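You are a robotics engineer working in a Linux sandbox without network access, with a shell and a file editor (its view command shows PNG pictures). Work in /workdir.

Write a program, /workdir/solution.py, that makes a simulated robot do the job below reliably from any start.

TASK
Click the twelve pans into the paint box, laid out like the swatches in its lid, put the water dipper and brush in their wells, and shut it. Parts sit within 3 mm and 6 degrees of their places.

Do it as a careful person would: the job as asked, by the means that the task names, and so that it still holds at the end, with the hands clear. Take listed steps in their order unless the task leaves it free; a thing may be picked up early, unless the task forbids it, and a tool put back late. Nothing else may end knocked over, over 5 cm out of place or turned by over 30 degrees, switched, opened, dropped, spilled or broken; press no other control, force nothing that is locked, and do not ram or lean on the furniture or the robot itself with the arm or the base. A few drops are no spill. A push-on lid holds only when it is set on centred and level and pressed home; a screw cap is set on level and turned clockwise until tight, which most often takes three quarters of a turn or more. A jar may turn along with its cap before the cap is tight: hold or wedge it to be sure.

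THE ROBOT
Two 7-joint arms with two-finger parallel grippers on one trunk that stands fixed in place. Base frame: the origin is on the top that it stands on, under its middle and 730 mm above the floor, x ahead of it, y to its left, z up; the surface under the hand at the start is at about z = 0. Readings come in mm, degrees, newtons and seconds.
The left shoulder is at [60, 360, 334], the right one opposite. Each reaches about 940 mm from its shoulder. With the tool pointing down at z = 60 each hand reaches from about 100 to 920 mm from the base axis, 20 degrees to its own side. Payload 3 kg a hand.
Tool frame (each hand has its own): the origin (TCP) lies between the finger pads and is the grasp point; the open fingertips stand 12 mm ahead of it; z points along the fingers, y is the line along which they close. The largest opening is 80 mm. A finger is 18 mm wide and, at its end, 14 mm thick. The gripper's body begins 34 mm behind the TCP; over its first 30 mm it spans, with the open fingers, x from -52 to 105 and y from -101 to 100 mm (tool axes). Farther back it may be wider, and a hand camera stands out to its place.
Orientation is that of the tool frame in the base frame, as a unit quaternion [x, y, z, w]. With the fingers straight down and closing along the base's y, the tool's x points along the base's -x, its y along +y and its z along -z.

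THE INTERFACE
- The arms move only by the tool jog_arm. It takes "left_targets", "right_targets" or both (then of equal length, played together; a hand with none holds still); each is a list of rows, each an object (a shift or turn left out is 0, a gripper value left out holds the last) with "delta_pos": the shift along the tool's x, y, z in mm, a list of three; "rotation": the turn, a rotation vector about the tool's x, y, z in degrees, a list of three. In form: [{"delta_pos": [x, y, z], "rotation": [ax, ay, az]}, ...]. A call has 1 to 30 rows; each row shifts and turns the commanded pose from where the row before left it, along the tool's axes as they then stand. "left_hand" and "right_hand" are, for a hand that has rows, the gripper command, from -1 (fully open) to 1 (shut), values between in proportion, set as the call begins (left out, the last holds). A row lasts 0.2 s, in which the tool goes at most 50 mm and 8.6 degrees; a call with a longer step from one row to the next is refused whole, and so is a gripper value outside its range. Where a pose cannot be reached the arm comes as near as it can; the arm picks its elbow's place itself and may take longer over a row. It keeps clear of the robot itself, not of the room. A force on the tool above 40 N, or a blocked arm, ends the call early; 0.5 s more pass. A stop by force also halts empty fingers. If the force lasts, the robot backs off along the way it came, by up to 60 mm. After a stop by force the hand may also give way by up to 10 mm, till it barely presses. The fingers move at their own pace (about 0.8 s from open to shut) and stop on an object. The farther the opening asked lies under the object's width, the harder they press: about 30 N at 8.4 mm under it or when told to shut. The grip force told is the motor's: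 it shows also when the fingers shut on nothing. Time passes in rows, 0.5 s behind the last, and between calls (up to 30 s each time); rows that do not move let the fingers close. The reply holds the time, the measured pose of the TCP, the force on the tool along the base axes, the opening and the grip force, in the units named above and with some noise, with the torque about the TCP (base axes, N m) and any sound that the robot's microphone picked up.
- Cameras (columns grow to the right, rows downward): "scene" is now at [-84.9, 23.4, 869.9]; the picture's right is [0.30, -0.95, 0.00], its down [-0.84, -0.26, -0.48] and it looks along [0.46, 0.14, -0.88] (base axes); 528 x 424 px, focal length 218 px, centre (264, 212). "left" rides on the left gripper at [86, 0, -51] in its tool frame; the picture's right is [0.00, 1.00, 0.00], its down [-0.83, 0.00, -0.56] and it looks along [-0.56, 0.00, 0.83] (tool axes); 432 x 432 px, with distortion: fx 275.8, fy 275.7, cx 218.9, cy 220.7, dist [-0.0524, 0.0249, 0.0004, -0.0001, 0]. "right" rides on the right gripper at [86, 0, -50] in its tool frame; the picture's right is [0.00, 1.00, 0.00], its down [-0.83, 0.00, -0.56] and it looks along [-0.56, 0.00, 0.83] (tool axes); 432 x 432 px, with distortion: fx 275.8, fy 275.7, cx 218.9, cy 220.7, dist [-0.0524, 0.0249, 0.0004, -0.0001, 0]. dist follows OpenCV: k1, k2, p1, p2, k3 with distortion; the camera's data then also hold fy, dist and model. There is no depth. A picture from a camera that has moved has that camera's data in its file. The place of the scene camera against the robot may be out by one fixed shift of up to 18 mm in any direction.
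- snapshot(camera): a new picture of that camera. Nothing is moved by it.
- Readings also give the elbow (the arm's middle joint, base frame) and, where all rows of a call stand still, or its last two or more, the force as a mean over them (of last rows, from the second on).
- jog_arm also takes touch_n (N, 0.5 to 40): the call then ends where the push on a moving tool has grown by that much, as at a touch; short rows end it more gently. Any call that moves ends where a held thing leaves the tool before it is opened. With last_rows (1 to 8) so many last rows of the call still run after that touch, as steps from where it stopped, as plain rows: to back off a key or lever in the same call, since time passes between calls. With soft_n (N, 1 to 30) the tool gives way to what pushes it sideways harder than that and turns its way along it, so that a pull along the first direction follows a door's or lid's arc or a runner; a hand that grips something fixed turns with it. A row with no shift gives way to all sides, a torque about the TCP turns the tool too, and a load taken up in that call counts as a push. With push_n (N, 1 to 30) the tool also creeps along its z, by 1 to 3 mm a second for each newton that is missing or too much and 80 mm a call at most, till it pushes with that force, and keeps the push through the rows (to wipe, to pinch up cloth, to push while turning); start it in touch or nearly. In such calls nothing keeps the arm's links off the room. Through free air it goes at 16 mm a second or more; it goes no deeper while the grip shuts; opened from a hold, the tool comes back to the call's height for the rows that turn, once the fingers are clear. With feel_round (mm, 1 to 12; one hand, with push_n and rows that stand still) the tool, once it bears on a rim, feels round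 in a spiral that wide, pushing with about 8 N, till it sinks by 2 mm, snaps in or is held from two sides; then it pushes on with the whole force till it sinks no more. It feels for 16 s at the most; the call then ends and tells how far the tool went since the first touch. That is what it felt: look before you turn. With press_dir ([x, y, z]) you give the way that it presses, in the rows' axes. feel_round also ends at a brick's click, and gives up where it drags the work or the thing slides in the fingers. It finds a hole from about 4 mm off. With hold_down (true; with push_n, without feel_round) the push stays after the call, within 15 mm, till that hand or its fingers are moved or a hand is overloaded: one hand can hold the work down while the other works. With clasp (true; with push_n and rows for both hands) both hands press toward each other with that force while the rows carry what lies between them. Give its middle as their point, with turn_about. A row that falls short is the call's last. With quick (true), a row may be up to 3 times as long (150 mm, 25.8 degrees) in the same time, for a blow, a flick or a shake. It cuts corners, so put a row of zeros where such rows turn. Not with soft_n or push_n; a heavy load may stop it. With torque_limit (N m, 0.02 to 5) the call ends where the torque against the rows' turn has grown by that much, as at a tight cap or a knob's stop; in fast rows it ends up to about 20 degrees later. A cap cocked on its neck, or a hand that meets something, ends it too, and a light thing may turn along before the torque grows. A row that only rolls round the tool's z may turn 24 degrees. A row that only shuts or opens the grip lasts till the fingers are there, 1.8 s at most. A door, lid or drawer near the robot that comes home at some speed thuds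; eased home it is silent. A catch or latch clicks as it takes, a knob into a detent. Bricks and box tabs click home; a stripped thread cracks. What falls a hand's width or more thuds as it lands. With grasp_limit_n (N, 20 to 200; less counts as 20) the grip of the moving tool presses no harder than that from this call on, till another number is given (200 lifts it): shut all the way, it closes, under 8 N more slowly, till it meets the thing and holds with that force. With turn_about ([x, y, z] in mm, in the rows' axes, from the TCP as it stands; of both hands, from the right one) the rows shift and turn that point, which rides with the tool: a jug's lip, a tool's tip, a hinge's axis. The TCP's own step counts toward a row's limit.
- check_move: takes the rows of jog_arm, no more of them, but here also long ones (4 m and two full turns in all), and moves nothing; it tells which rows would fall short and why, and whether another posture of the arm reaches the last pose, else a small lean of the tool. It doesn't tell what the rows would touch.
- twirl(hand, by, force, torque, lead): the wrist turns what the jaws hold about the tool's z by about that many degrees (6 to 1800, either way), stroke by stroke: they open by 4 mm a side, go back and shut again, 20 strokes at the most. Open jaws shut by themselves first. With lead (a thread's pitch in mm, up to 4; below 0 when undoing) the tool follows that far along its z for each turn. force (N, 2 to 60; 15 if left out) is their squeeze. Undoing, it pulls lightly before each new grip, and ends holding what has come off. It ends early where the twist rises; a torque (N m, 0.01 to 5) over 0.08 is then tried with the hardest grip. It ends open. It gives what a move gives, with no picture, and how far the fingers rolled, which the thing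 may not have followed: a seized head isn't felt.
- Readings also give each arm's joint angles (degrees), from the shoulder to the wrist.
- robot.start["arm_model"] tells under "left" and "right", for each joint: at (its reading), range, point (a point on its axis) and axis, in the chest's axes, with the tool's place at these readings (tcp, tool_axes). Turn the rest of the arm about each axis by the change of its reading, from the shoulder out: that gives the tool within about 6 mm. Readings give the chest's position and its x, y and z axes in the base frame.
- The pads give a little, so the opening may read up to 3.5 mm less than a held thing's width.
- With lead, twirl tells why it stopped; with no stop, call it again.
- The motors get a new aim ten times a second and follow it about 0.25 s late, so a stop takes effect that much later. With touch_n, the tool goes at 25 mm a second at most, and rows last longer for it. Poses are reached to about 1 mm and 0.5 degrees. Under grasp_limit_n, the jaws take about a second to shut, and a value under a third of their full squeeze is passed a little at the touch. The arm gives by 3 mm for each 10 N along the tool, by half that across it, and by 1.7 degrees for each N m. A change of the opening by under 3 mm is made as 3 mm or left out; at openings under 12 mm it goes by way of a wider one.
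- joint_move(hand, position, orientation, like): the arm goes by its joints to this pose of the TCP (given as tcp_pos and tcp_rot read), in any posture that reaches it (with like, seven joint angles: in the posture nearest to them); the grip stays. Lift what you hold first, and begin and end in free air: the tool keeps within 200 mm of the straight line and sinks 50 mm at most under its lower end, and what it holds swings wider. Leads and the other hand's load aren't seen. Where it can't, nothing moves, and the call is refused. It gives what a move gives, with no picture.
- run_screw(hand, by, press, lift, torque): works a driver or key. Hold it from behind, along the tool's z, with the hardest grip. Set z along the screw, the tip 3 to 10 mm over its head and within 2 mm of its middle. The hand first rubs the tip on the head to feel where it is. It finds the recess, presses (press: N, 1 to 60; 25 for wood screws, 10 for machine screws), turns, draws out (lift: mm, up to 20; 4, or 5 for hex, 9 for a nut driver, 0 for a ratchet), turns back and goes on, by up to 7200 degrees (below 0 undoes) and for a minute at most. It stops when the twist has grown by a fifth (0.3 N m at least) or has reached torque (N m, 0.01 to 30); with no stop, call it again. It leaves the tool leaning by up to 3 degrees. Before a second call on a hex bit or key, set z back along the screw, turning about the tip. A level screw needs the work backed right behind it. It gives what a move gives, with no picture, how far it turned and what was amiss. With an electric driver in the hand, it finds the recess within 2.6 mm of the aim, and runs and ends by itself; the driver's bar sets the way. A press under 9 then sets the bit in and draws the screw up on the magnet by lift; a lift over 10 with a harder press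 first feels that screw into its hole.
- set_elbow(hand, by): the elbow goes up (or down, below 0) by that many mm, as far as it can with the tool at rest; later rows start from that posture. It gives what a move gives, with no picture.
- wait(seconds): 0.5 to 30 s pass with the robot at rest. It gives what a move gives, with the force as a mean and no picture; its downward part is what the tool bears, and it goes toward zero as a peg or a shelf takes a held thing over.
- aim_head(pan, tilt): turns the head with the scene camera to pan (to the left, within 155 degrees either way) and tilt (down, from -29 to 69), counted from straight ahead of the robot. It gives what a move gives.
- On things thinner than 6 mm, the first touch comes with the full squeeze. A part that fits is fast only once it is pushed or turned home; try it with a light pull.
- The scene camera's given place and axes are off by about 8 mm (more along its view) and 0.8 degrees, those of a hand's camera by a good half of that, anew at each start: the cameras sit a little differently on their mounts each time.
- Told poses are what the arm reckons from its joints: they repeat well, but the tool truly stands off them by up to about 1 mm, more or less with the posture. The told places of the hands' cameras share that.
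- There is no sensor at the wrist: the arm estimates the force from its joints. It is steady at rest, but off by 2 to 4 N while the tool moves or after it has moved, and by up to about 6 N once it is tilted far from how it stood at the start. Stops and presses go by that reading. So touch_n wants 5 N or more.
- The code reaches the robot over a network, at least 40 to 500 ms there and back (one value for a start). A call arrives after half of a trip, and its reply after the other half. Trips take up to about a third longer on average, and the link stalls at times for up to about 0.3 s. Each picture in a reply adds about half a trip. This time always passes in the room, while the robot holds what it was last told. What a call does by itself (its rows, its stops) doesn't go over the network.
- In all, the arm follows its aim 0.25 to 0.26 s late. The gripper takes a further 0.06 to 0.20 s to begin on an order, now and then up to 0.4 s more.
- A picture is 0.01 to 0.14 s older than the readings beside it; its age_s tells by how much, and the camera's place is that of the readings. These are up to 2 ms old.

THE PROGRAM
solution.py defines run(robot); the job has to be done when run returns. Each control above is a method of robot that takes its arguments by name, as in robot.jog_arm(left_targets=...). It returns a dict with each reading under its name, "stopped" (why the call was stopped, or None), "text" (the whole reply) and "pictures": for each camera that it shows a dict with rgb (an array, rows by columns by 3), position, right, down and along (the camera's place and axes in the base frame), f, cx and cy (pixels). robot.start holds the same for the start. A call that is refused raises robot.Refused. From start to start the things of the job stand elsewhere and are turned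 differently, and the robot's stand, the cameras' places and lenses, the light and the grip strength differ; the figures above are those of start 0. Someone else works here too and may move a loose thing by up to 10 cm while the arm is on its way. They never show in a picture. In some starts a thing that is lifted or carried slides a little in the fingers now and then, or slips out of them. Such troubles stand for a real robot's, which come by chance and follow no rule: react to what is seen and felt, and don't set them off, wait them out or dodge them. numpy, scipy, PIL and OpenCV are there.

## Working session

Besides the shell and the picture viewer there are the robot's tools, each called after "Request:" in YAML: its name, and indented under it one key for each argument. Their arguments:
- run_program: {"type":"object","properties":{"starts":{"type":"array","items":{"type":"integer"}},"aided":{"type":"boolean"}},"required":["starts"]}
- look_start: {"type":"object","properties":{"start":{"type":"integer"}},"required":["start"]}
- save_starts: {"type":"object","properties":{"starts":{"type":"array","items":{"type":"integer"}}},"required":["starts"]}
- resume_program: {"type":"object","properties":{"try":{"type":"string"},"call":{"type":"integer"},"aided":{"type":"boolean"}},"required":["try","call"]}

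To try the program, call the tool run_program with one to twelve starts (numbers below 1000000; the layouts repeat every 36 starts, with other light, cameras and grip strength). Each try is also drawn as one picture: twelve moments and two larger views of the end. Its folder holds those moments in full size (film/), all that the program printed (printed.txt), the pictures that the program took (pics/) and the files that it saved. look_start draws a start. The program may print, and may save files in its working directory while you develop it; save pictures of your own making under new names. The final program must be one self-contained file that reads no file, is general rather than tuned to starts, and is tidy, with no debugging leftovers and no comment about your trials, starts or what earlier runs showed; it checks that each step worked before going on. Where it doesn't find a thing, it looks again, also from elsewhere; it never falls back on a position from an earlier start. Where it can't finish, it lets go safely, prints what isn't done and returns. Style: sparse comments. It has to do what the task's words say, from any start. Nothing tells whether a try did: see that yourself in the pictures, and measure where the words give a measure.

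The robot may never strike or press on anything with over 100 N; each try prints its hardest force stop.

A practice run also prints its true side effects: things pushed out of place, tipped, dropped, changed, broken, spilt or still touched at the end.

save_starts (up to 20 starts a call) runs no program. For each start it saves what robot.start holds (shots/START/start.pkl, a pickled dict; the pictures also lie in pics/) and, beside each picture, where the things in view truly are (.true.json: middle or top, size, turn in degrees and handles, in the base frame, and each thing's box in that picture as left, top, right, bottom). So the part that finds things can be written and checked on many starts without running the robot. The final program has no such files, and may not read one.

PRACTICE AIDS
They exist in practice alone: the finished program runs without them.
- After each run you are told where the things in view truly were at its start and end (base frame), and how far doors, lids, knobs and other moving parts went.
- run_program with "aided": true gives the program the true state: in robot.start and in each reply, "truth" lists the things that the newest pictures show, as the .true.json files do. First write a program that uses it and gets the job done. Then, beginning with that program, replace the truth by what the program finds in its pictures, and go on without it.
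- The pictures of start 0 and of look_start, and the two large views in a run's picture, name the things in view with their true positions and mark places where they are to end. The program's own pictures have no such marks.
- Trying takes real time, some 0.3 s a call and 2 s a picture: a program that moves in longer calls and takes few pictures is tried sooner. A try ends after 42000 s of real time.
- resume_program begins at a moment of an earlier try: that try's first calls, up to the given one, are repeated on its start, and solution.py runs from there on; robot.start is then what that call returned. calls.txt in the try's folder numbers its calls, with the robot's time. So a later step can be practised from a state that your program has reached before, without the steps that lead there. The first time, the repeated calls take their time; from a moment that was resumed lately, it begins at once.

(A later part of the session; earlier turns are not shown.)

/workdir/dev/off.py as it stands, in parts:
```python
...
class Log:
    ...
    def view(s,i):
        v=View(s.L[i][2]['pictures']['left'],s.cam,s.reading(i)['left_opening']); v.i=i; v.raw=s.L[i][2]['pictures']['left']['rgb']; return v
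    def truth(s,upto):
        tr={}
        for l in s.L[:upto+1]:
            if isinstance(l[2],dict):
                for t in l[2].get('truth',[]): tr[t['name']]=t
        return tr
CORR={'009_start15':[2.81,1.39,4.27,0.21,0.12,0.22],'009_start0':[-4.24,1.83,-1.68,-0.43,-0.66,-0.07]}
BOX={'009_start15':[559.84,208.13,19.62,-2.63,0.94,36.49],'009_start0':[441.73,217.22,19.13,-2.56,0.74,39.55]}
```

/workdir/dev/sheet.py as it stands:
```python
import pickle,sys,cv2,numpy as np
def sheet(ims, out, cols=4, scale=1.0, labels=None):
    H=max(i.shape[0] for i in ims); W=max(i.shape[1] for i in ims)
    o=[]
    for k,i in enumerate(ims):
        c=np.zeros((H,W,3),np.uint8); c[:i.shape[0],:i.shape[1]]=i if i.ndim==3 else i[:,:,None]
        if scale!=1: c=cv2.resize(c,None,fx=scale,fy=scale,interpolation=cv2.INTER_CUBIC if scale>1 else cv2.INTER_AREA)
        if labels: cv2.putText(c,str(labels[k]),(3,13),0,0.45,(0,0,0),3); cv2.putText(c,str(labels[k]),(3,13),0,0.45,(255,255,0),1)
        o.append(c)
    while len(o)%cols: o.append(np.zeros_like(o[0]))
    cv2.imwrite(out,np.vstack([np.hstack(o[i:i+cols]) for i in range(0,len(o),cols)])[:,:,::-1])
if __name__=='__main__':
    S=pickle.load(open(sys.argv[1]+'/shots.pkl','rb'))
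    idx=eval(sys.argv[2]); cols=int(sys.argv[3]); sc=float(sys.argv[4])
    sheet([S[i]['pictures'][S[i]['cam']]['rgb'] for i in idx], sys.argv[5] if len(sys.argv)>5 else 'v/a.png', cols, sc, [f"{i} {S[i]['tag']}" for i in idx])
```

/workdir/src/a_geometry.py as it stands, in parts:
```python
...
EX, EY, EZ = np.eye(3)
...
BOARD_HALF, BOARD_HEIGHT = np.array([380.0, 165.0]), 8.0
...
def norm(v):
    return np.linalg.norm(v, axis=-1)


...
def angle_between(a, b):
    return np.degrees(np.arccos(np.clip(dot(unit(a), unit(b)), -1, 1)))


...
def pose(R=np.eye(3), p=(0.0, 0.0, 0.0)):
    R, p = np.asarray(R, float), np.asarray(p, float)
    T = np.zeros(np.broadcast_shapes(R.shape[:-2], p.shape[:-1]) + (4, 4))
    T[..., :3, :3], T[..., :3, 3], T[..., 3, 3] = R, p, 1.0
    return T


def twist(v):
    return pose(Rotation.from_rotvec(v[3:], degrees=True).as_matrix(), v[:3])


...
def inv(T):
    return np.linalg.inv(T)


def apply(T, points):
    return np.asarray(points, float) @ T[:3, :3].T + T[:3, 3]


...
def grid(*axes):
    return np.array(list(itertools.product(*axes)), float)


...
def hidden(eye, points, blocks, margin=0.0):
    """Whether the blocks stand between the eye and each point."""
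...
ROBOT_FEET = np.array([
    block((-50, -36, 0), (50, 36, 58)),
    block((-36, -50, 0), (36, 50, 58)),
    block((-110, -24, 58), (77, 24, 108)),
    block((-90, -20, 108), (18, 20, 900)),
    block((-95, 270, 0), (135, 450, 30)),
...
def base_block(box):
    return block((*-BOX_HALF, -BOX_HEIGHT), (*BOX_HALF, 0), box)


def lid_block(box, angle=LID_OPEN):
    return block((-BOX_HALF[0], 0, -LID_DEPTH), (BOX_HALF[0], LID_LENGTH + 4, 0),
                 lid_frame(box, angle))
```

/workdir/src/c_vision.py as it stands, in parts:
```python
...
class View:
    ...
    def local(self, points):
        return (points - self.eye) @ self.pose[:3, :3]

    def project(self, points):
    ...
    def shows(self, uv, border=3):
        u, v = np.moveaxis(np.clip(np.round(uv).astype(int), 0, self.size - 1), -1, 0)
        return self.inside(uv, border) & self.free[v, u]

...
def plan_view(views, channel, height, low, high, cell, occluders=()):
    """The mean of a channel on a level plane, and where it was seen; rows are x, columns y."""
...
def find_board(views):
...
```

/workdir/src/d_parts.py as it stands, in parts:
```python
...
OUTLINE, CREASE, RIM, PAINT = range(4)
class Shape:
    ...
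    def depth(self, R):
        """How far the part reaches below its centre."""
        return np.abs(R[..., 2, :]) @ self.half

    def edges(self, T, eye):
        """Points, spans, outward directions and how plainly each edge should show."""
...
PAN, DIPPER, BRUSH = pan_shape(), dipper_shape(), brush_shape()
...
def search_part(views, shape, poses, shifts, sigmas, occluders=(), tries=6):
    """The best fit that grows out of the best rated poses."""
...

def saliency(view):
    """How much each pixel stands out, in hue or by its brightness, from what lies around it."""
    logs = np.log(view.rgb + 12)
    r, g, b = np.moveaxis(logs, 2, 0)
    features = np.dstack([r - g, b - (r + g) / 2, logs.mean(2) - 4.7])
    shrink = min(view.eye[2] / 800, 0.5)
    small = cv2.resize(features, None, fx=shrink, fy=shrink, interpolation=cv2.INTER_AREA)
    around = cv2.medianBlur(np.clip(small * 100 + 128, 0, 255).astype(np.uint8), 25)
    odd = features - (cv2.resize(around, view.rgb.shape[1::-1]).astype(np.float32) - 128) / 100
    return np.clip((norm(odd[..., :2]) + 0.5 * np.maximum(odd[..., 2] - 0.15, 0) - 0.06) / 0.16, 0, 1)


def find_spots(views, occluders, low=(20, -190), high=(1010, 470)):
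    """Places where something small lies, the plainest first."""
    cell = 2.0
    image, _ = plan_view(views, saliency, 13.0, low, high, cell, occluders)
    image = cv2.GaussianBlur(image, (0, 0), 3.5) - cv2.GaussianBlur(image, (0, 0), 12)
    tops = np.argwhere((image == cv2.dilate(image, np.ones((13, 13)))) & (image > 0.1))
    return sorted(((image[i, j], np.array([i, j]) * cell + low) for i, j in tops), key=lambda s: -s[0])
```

View /workdir/v/a.png

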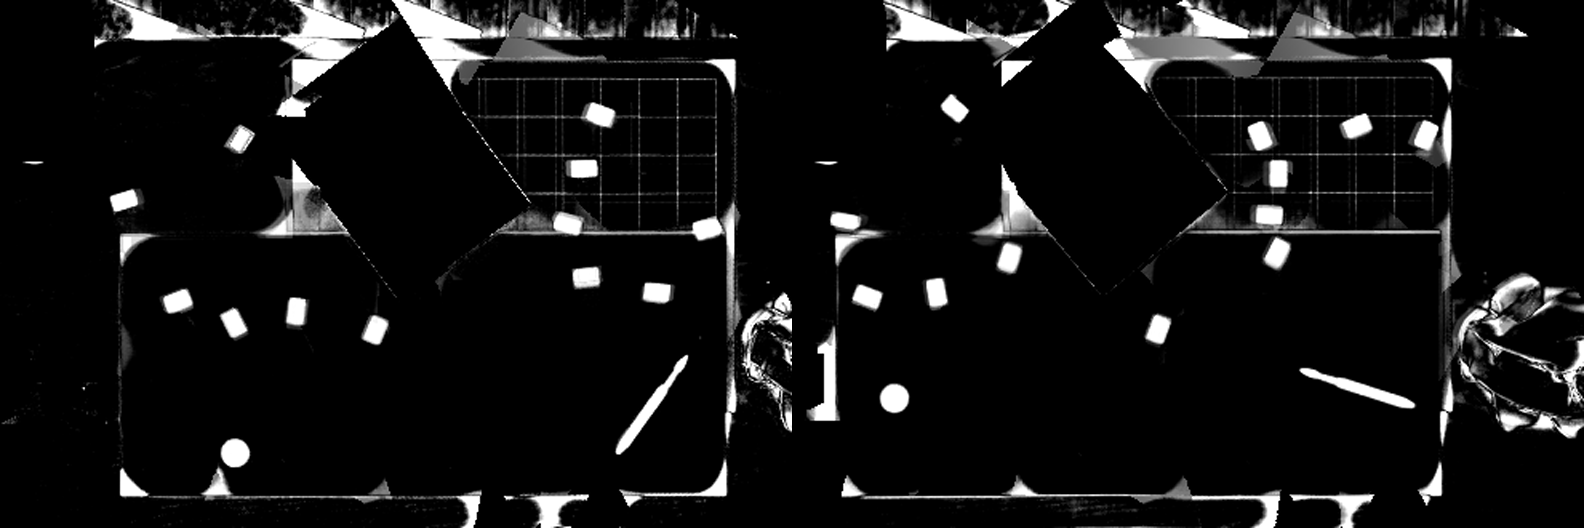

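```bash
cd /workdir && python3 - <<'E'
p='/workdir/src/d_parts.py'; s=open(p).read()
a=s.index("def saliency(view):")
s=s[:a]+'''def saliency(view):
    """How much each pixel stands out, in hue or by its brightness, from all the ground around it."""
    logs = np.log(view.rgb + 12)
    r, g, b = np.moveaxis(logs, 2, 0)
    features = np.dstack([r - g, b - (r + g) / 2, logs.mean(2) - 4.7])
    shrink = min(view.eye[2] / 800, 0.5)
    small = cv2.resize(features, None, fx=shrink, fy=shrink, interpolation=cv2.INTER_AREA)
    ground = cv2.medianBlur(np.clip(small * 100 + 128, 0, 255).astype(np.uint8), 25)
    least = np.inf
    for dx, dy in grid((-13, 0, 13), (-13, 0, 13)):
        near = cv2.warpAffine(ground, np.array([[1, 0, dx], [0, 1, dy]]) / shrink, tuple(view.size),
                              borderMode=cv2.BORDER_REPLICATE)
        odd = features - (near.astype(np.float32) - 128) / 100
        least = np.minimum(least, norm(odd[..., :2]) + 0.5 * np.maximum(odd[..., 2] - 0.15, 0))
    return np.clip((least - 0.05) / 0.15, 0, 1)


def find_spots(views, occluders, low=(20, -170), high=(1000, 424)):
    """Places where something small lies, the plainest first."""
    cell = 2.0
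    image, _ = plan_view(views, saliency, 13.0, low, high, cell, occluders)
    image = cv2.GaussianBlur(image, (0, 0), 3.5) - cv2.GaussianBlur(image, (0, 0), 12)
    tops = np.argwhere((image == cv2.dilate(image, np.ones((13, 13)))) & (image > 0.08))
    return sorted(((image[i, j], np.array([i, j]) * cell + low) for i, j in tops), key=lambda s: -s[0])


'''
open(p,'w').write(s)
E
cat >> dev/off.py <<'E'
def draw(v,shape,T,size=160,mm=50,lines=True):
    c=v.project(T[:3,3]); z=v.focal[0]/v.local(T[:3,3])[2]; k=size/(mm*z)
    M=np.array([[k,0,size/2-k*c[0]],[0,k,size/2-k*c[1]]])
    im=cv2.warpAffine(v.raw,M,(size,size),flags=cv2.INTER_CUBIC)
    if lines:
        P,_,_,w=shape.edges(T,v.eye)
        for p,wi,kd in zip(v.project(P),w,shape.kinds):
            if wi>0: cv2.circle(im,tuple(np.round((M@np.r_[p,1])*16).astype(int)),14,(0,255,255) if kd==PAINT else (255,0,255),-1,cv2.LINE_AA,4)
    return im
E
cat > /tmp/t2.py <<'E'
import sys,time; sys.path.insert(0,'/workdir/dev')
from off import *
ims=[];labs=[]
for run in CORR:
    g=Log(run,CORR[run]); box=twist(np.array(BOX[run]))
    views=[g.view(i) for i in g.snaps[:8]]
    occ=np.concatenate([[base_block(box),lid_block(box)],ROBOT_FEET])
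    board=find_board(views)
    t=time.time(); S=find_spots(views,occ); print(time.time()-t)
    tr=g.truth(g.snaps[8])
    for s,xy in S:
        n,tt=min(tr.items(),key=lambda a:norm(np.array(a[1]['centre'][:2])-xy))
        c=np.r_[xy,13]
        vs=sorted([v for v in views if v.shows(v.project(c),12) and not hidden(v.eye,c,occ)],key=lambda v:norm(v.eye-c))[:3]
        if not vs: continue
        d=(np.abs(apply(inv(board),c)[:2])-BOARD_HALF).max()
        floors=[f for f,ok in ((0,d>-12),(8,d<8)) if ok]
        out=[];t=time.time()
        for sh in (PAN,DIPPER):
            poses=np.concatenate([pose(sh.attitudes,np.r_[xy,f]+sh.depth(sh.attitudes)[:,None]*EZ) for f in floors])
            out.append(search_part(vs,sh,poses,grid(np.arange(-7.5,8,1.5),np.arange(-7.5,8,1.5),[0]),(9,9,1.5,12,12,20),occ)+(sh,))
        T,ev,m,sh=max(out,key=lambda f:f[1])
        print('%.2f %-22s'%(s,n),'%-6s ev %5.1f m %.2f (other %5.1f) nv %d t %.2f'%(sh.name,ev,m,min(o[1] for o in out),len(vs),time.time()-t),T[:3,3]-tt['centre'],'tilt %.0f/%s'%(angle_between(T[:3,2],EZ),tt.get('tilt')),'yaw %.1f'%((np.degrees(np.arctan2(T[1,1],T[0,1]))-tt.get('yaw',0))%180-90))
        ims.append(draw(vs[0],sh,T)); labs.append('%s %.0f %.2f'%(sh.name,ev,m))
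sheet(ims,'v/a.png',10,1,labs)
E
python3 /tmp/t2.py
```

```text
0.8411865234375
0.70 red paint pan          pan    ev 219.4 m 0.78 (other   3.8) nv 3 t 0.31 [-0.94  0.6  -0.53] tilt 1/0 yaw 0.3
0.70 beige paint pan        pan    ev 136.4 m 0.72 (other  33.3) nv 2 t 0.16 [-0.81  1.13 -1.03] tilt 1/0 yaw -0.2
0.69 yellow paint pan       pan    ev 156.4 m 0.77 (other  46.9) nv 2 t 0.16 [-0.77  0.67 -0.64] tilt 1/0 yaw -0.5
0.68 teal paint pan         pan    ev 251.8 m 0.82 (other  14.3) nv 3 t 0.27 [-0.82  0.73 -0.88] tilt 1/0 yaw 0.3
0.68 green paint pan        pan    ev 231.9 m 0.78 (other  30.0) nv 3 t 0.26 [-0.79  0.77 -0.53] tilt 1/0 yaw 0.1
0.68 pink paint pan         pan    ev 110.2 m 0.64 (other   9.6) nv 2 t 0.17 [-0.25  1.26 -1.48] tilt 7/0 yaw 0.7
0.67 purple paint pan       pan    ev 211.0 m 0.75 (other  32.0) nv 3 t 0.24 [-1.05  0.09 -0.18] tilt 1/0 yaw -0.4
0.67 blue paint pan         pan    ev  87.8 m 0.79 (other  36.6) nv 1 t 0.10 [-1.27  0.32 -0.82] tilt 5/0 yaw 0.7
0.66 brown paint pan        pan    ev 177.3 m 0.74 (other  19.4) nv 3 t 0.24 [-0.97 -0.09 -0.32] tilt 58/56 yaw 0.2
0.65 orange paint pan       pan    ev 118.7 m 0.66 (other   0.6) nv 2 t 0.15 [-0.91 -0.07 -0.89] tilt 2/0 yaw -0.6
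0.65 black paint pan        pan    ev 152.1 m 0.76 (other  25.5) nv 2 t 0.19 [-0.69  1.1  -1.32] tilt 1/0 yaw 0.1
0.65 paint box lid          dipper ev  12.0 m 0.41 (other  11.6) nv 1 t 0.07 [-86.07  56.04 -20.96] tilt 88/None yaw -0.2
0.64 gray paint pan         pan    ev 114.3 m 0.67 (other  12.9) nv 2 t 0.16 [-0.87  0.13 -0.44] tilt 31/31 yaw -3.9
0.50 watercolor brush       dipper ev   4.1 m 0.34 (other  -5.7) nv 1 t 0.06 [-22.58 -46.92  11.04] tilt 86/0 yaw 86.1
0.47 watercolor brush       pan    ev  14.9 m 0.41 (other  11.6) nv 1 t 0.07 [ 3.77 13.23  7.75] tilt 62/0 yaw -88.8
0.39 orange paint pan       pan    ev  12.2 m 0.40 (other   0.2) nv 2 t 0.10 [ 71.75 -57.62   7.14] tilt 93/0 yaw 81.2
0.38 watercolor brush       dipper ev   2.6 m 0.33 (other   2.4) nv 1 t 0.05 [37.33 42.23 10.96] tilt 89/0 yaw -88.3
0.33 water dipper           dipper ev  44.7 m 0.51 (other   8.9) nv 1 t 0.11 [-0.24  0.18 -0.94] tilt 0/0 yaw -21.2
0.33 black paint pan        pan    ev  18.9 m 0.40 (other  11.6) nv 3 t 0.15 [ 34.53 118.89  -6.06] tilt 89/0 yaw 7.6
0.32 watercolor brush       pan    ev  10.1 m 0.38 (other   5.6) nv 1 t 0.15 [91.72  5.22 -0.36] tilt 28/0 yaw -58.4
0.28 yellow t-shirt         pan    ev   9.5 m 0.39 (other   4.7) nv 1 t 0.06 [-47.39  58.37 -19.26] tilt 57/None yaw 57.2
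0.21 gray paint pan         pan    ev -11.2 m 0.27 (other -13.4) nv 2 t 0.17 [ 29.42 -68.65  -0.37] tilt 62/31 yaw 69.9
0.20 orange paint pan       pan    ev   9.7 m 0.40 (other  -9.2) nv 1 t 0.06 [-110.09  135.18    4.57] tilt 60/0 yaw -57.2
0.20 paint box lid          pan    ev  25.5 m 0.42 (other -11.3) nv 2 t 0.13 [120.13  65.19 -26.76] tilt 45/None yaw -89.7
0.16 orange paint pan       pan    ev  22.7 m 0.46 (other -21.5) nv 2 t 0.13 [-42.97 135.57   4.36] tilt 63/0 yaw -57.7
0.12 pink paint pan         pan    ev   5.5 m 0.35 (other -14.6) nv 1 t 0.06 [154.92  60.15  -0.61] tilt 4/0 yaw 22.1
0.10 watercolor brush       pan    ev  -2.0 m 0.25 (other  -8.5) nv 1 t 0.08 [  85.26 -117.05    7.78] tilt 53/0 yaw 46.4
0.10 orange paint pan       pan    ev  10.6 m 0.40 (other  -6.9) nv 1 t 0.07 [ -3.98 135.9    3.93] tilt 63/0 yaw -59.3
0.09 orange paint pan       pan    ev  12.8 m 0.43 (other -10.9) nv 1 t 0.07 [ 20.77 135.61   6.79] tilt 53/0 yaw -54.9
0.09 pink paint pan         dipper ev   1.4 m 0.32 (other  -1.1) nv 1 t 0.06 [-133.59   79.32   10.04] tilt 80/0 yaw 19.7
0.09 pink paint pan         pan    ev  12.1 m 0.39 (other -41.4) nv 2 t 0.12 [-47.62 103.23   6.83] tilt 61/0 yaw 12.6
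0.09 beige paint pan        dipper ev  15.1 m 0.40 (other   6.5) nv 2 t 0.16 [-14.06  83.86  10.46] tilt 89/0 yaw -85.8
0.09 pink paint pan         pan    ev  10.5 m 0.39 (other -13.9) nv 1 t 0.05 [104.83  58.55  -0.52] tilt 179/0 yaw 19.9
0.08 water dipper           dipper ev   0.0 m 0.30 (other  -1.3) nv 1 t 0.09 [-155.18  -35.47    0.02] tilt 85/0 yaw -23.3
0.8405976295471191
0.71 water dipper           dipper ev  36.9 m 0.49 (other  -1.1) nv 1 t 0.10 [ 0.15 -0.54 -0.89] tilt 7/0 yaw -89.9
0.69 gray paint pan         pan    ev  80.2 m 0.56 (other  30.0) nv 2 t 0.16 [0.17 1.34 0.22] tilt 6/0 yaw -0.5
0.69 teal paint pan         pan    ev 142.3 m 0.73 (other  18.5) nv 2 t 0.19 [ 0.93  0.47 -0.6 ] tilt 2/0 yaw 0.5
0.69 orange paint pan       pan    ev 189.3 m 0.71 (other  -6.6) nv 3 t 0.25 [ 0.76  0.29 -1.06] tilt 0/0 yaw 0.2
0.68 red paint pan          pan    ev  47.3 m 0.57 (other  23.9) nv 1 t 0.10 [-0.02  0.77 -0.84] tilt 4/0 yaw 1.5
0.66 pink paint pan         pan    ev 118.1 m 0.66 (other  25.0) nv 2 t 0.16 [ 0.86  1.59 -0.71] tilt 1/0 yaw 0.6
0.64 yellow paint pan       pan    ev 193.9 m 0.71 (other   0.5) nv 3 t 0.24 [ 0.64  0.62 -0.86] tilt 1/0 yaw -0.5
0.63 blue paint pan         pan    ev 144.7 m 0.75 (other  43.2) nv 2 t 0.16 [ 0.71  1.11 -0.56] tilt 3/0 yaw 0.9
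0.62 purple paint pan       pan    ev  54.0 m 0.57 (other  32.7) nv 2 t 0.13 [ 0.37  0.06 -1.38] tilt 87/90 yaw -10.6
0.62 red paint pan          pan    ev   9.1 m 0.39 (other   5.0) nv 1 t 0.06 [76.28 48.9  -0.49] tilt 174/0 yaw 39.5
0.61 brown paint pan        pan    ev 199.7 m 0.76 (other  11.4) nv 3 t 0.24 [ 0.61  1.41 -0.67] tilt 1/0 yaw -0.7
0.59 green paint pan        pan    ev 132.9 m 0.70 (other  27.5) nv 2 t 0.21 [ 0.98  1.16 -0.58] tilt 2/0 yaw 0.9
0.58 black paint pan        pan    ev 189.4 m 0.72 (other  41.4) nv 3 t 0.23 [ 0.98  1.14 -0.71] tilt 1/0 yaw -0.1
0.54 paint box lid          dipper ev  -5.0 m 0.24 (other -10.6) nv 1 t 0.05 [ 73.9   89.69 -20.96] tilt 95/None yaw -58.6
0.48 watercolor brush       pan    ev -11.3 m 0.27 (other -25.6) nv 2 t 0.10 [ 50.4  -16.06   3.41] tilt 94/0 yaw 87.3
0.48 yellow t-shirt         dipper ev  18.1 m 0.44 (other   1.7) nv 1 t 0.09 [ 57.94 -27.59 -15.98] tilt 87/None yaw 34.1
0.46 watercolor brush       pan    ev   4.0 m 0.34 (other -15.9) nv 2 t 0.10 [-8.46  2.19  3.25] tilt 93/0 yaw 87.8
0.39 watercolor brush       pan    ev -14.5 m 0.26 (other -15.4) nv 2 t 0.09 [-50.23  13.19   3.42] tilt 89/0 yaw 88.0
0.35 yellow paint pan       pan    ev  11.3 m 0.43 (other   2.9) nv 1 t 0.05 [-0.32 94.11 -4.05] tilt 75/0 yaw 18.6
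0.34 yellow paint pan       dipper ev -30.2 m 0.25 (other -34.0) nv 3 t 0.14 [18.45 48.63 -5.  ] tilt 171/0 yaw 23.0
0.31 red paint pan          pan    ev  11.4 m 0.41 (other  -3.0) nv 1 t 0.07 [-1.54 93.12  6.78] tilt 55/0 yaw 34.1
0.27 watercolor brush       pan    ev  17.8 m 0.48 (other   4.2) nv 1 t 0.06 [114.61 -12.48  -4.46] tilt 90/0 yaw 17.5
0.26 water dipper           dipper ev   1.6 m 0.29 (other  -3.5) nv 1 t 0.05 [-91.16  30.69   0.  ] tilt 87/0 yaw -7.6
0.25 beige paint pan        pan    ev  84.5 m 0.60 (other  45.0) nv 2 t 0.16 [ 0.37  1.48 -0.15] tilt 2/0 yaw 0.5
0.21 pink paint pan         pan    ev   3.8 m 0.34 (other -16.0) nv 2 t 0.11 [-107.28  105.28    3.94] tilt 67/0 yaw 68.4
0.21 yellow t-shirt         dipper ev   4.3 m 0.34 (other  -5.3) nv 1 t 0.06 [  0.7    0.81 -15.99] tilt 88/None yaw 61.5
0.20 yellow t-shirt         pan    ev  10.0 m 0.38 (other   1.7) nv 2 t 0.25 [-109.67  108.4   -14.18] tilt 74/None yaw 0.1
0.19 yellow t-shirt         dipper ev   0.1 m 0.31 (other  -8.1) nv 1 t 0.06 [-58.57  39.6  -15.89] tilt 86/None yaw -39.1
0.14 yellow t-shirt         pan    ev  -5.0 m 0.24 (other -10.7) nv 1 t 0.06 [-55.09  21.2  -22.07] tilt 71/None yaw 41.8
0.12 beige paint pan        dipper ev -16.5 m 0.28 (other -33.5) nv 3 t 0.23 [ -47.76 -112.93   18.51] tilt 90/0 yaw 24.8
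0.12 beige paint pan        dipper ev  -8.1 m 0.23 (other -10.4) nv 1 t 0.05 [20.49 86.45  9.99] tilt 96/0 yaw 27.1
0.12 yellow t-shirt         dipper ev  17.0 m 0.45 (other   0.4) nv 1 t 0.07 [-12.86 -68.88 -15.96] tilt 91/None yaw 74.0
0.11 yellow t-shirt         pan    ev  13.2 m 0.43 (other   1.3) nv 1 t 0.06 [-95.79  27.09 -23.51] tilt 95/None yaw -1.0
0.11 watercolor brush       pan    ev   0.9 m 0.29 (other -11.6) nv 1 t 0.13 [  96.16 -137.35    7.79] tilt 52/0 yaw -66.5
0.10 brown paint pan        pan    ev -41.3 m 0.22 (other -52.6) nv 3 t 0.25 [110.7   33.42  -2.18] tilt 70/0 yaw -62.3
0.10 pink paint pan         pan    ev  -0.1 m 0.30 (other -18.7) nv 1 t 0.06 [ 12.29 106.95   4.53] tilt 54/0 yaw 68.3
0.10 yellow t-shirt         pan    ev   7.4 m 0.37 (other   5.8) nv 1 t 0.08 [-46.44  67.27 -17.97] tilt 91/None yaw 24.1
0.10 brown paint pan        pan    ev -25.0 m 0.27 (other -61.1) nv 3 t 0.24 [70.68 33.22 -1.71] tilt 74/0 yaw -62.1
0.09 yellow t-shirt         dipper ev   8.4 m 0.38 (other  -0.1) nv 1 t 0.07 [ 24.54 -81.82 -16.03] tilt 91/None yaw 62.1
0.09 yellow t-shirt         pan    ev  -0.8 m 0.30 (other  -3.7) nv 1 t 0.05 [-30.64 -74.79 -26.49] tilt 177/None yaw 21.9
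0.09 beige paint pan        dipper ev   3.5 m 0.34 (other -11.8) nv 2 t 0.16 [  -3.74 -112.87   18.58] tilt 88/0 yaw 24.7
0.09 water dipper           pan    ev  -3.6 m 0.24 (other  -4.6) nv 1 t 0.08 [-83.74 -20.09  -3.23] tilt 54/0 yaw -87.3
0.08 gray paint pan         pan    ev  -2.3 m 0.27 (other -14.0) nv 1 t 0.05 [61.87 93.2   3.91] tilt 66/0 yaw -23.3
```

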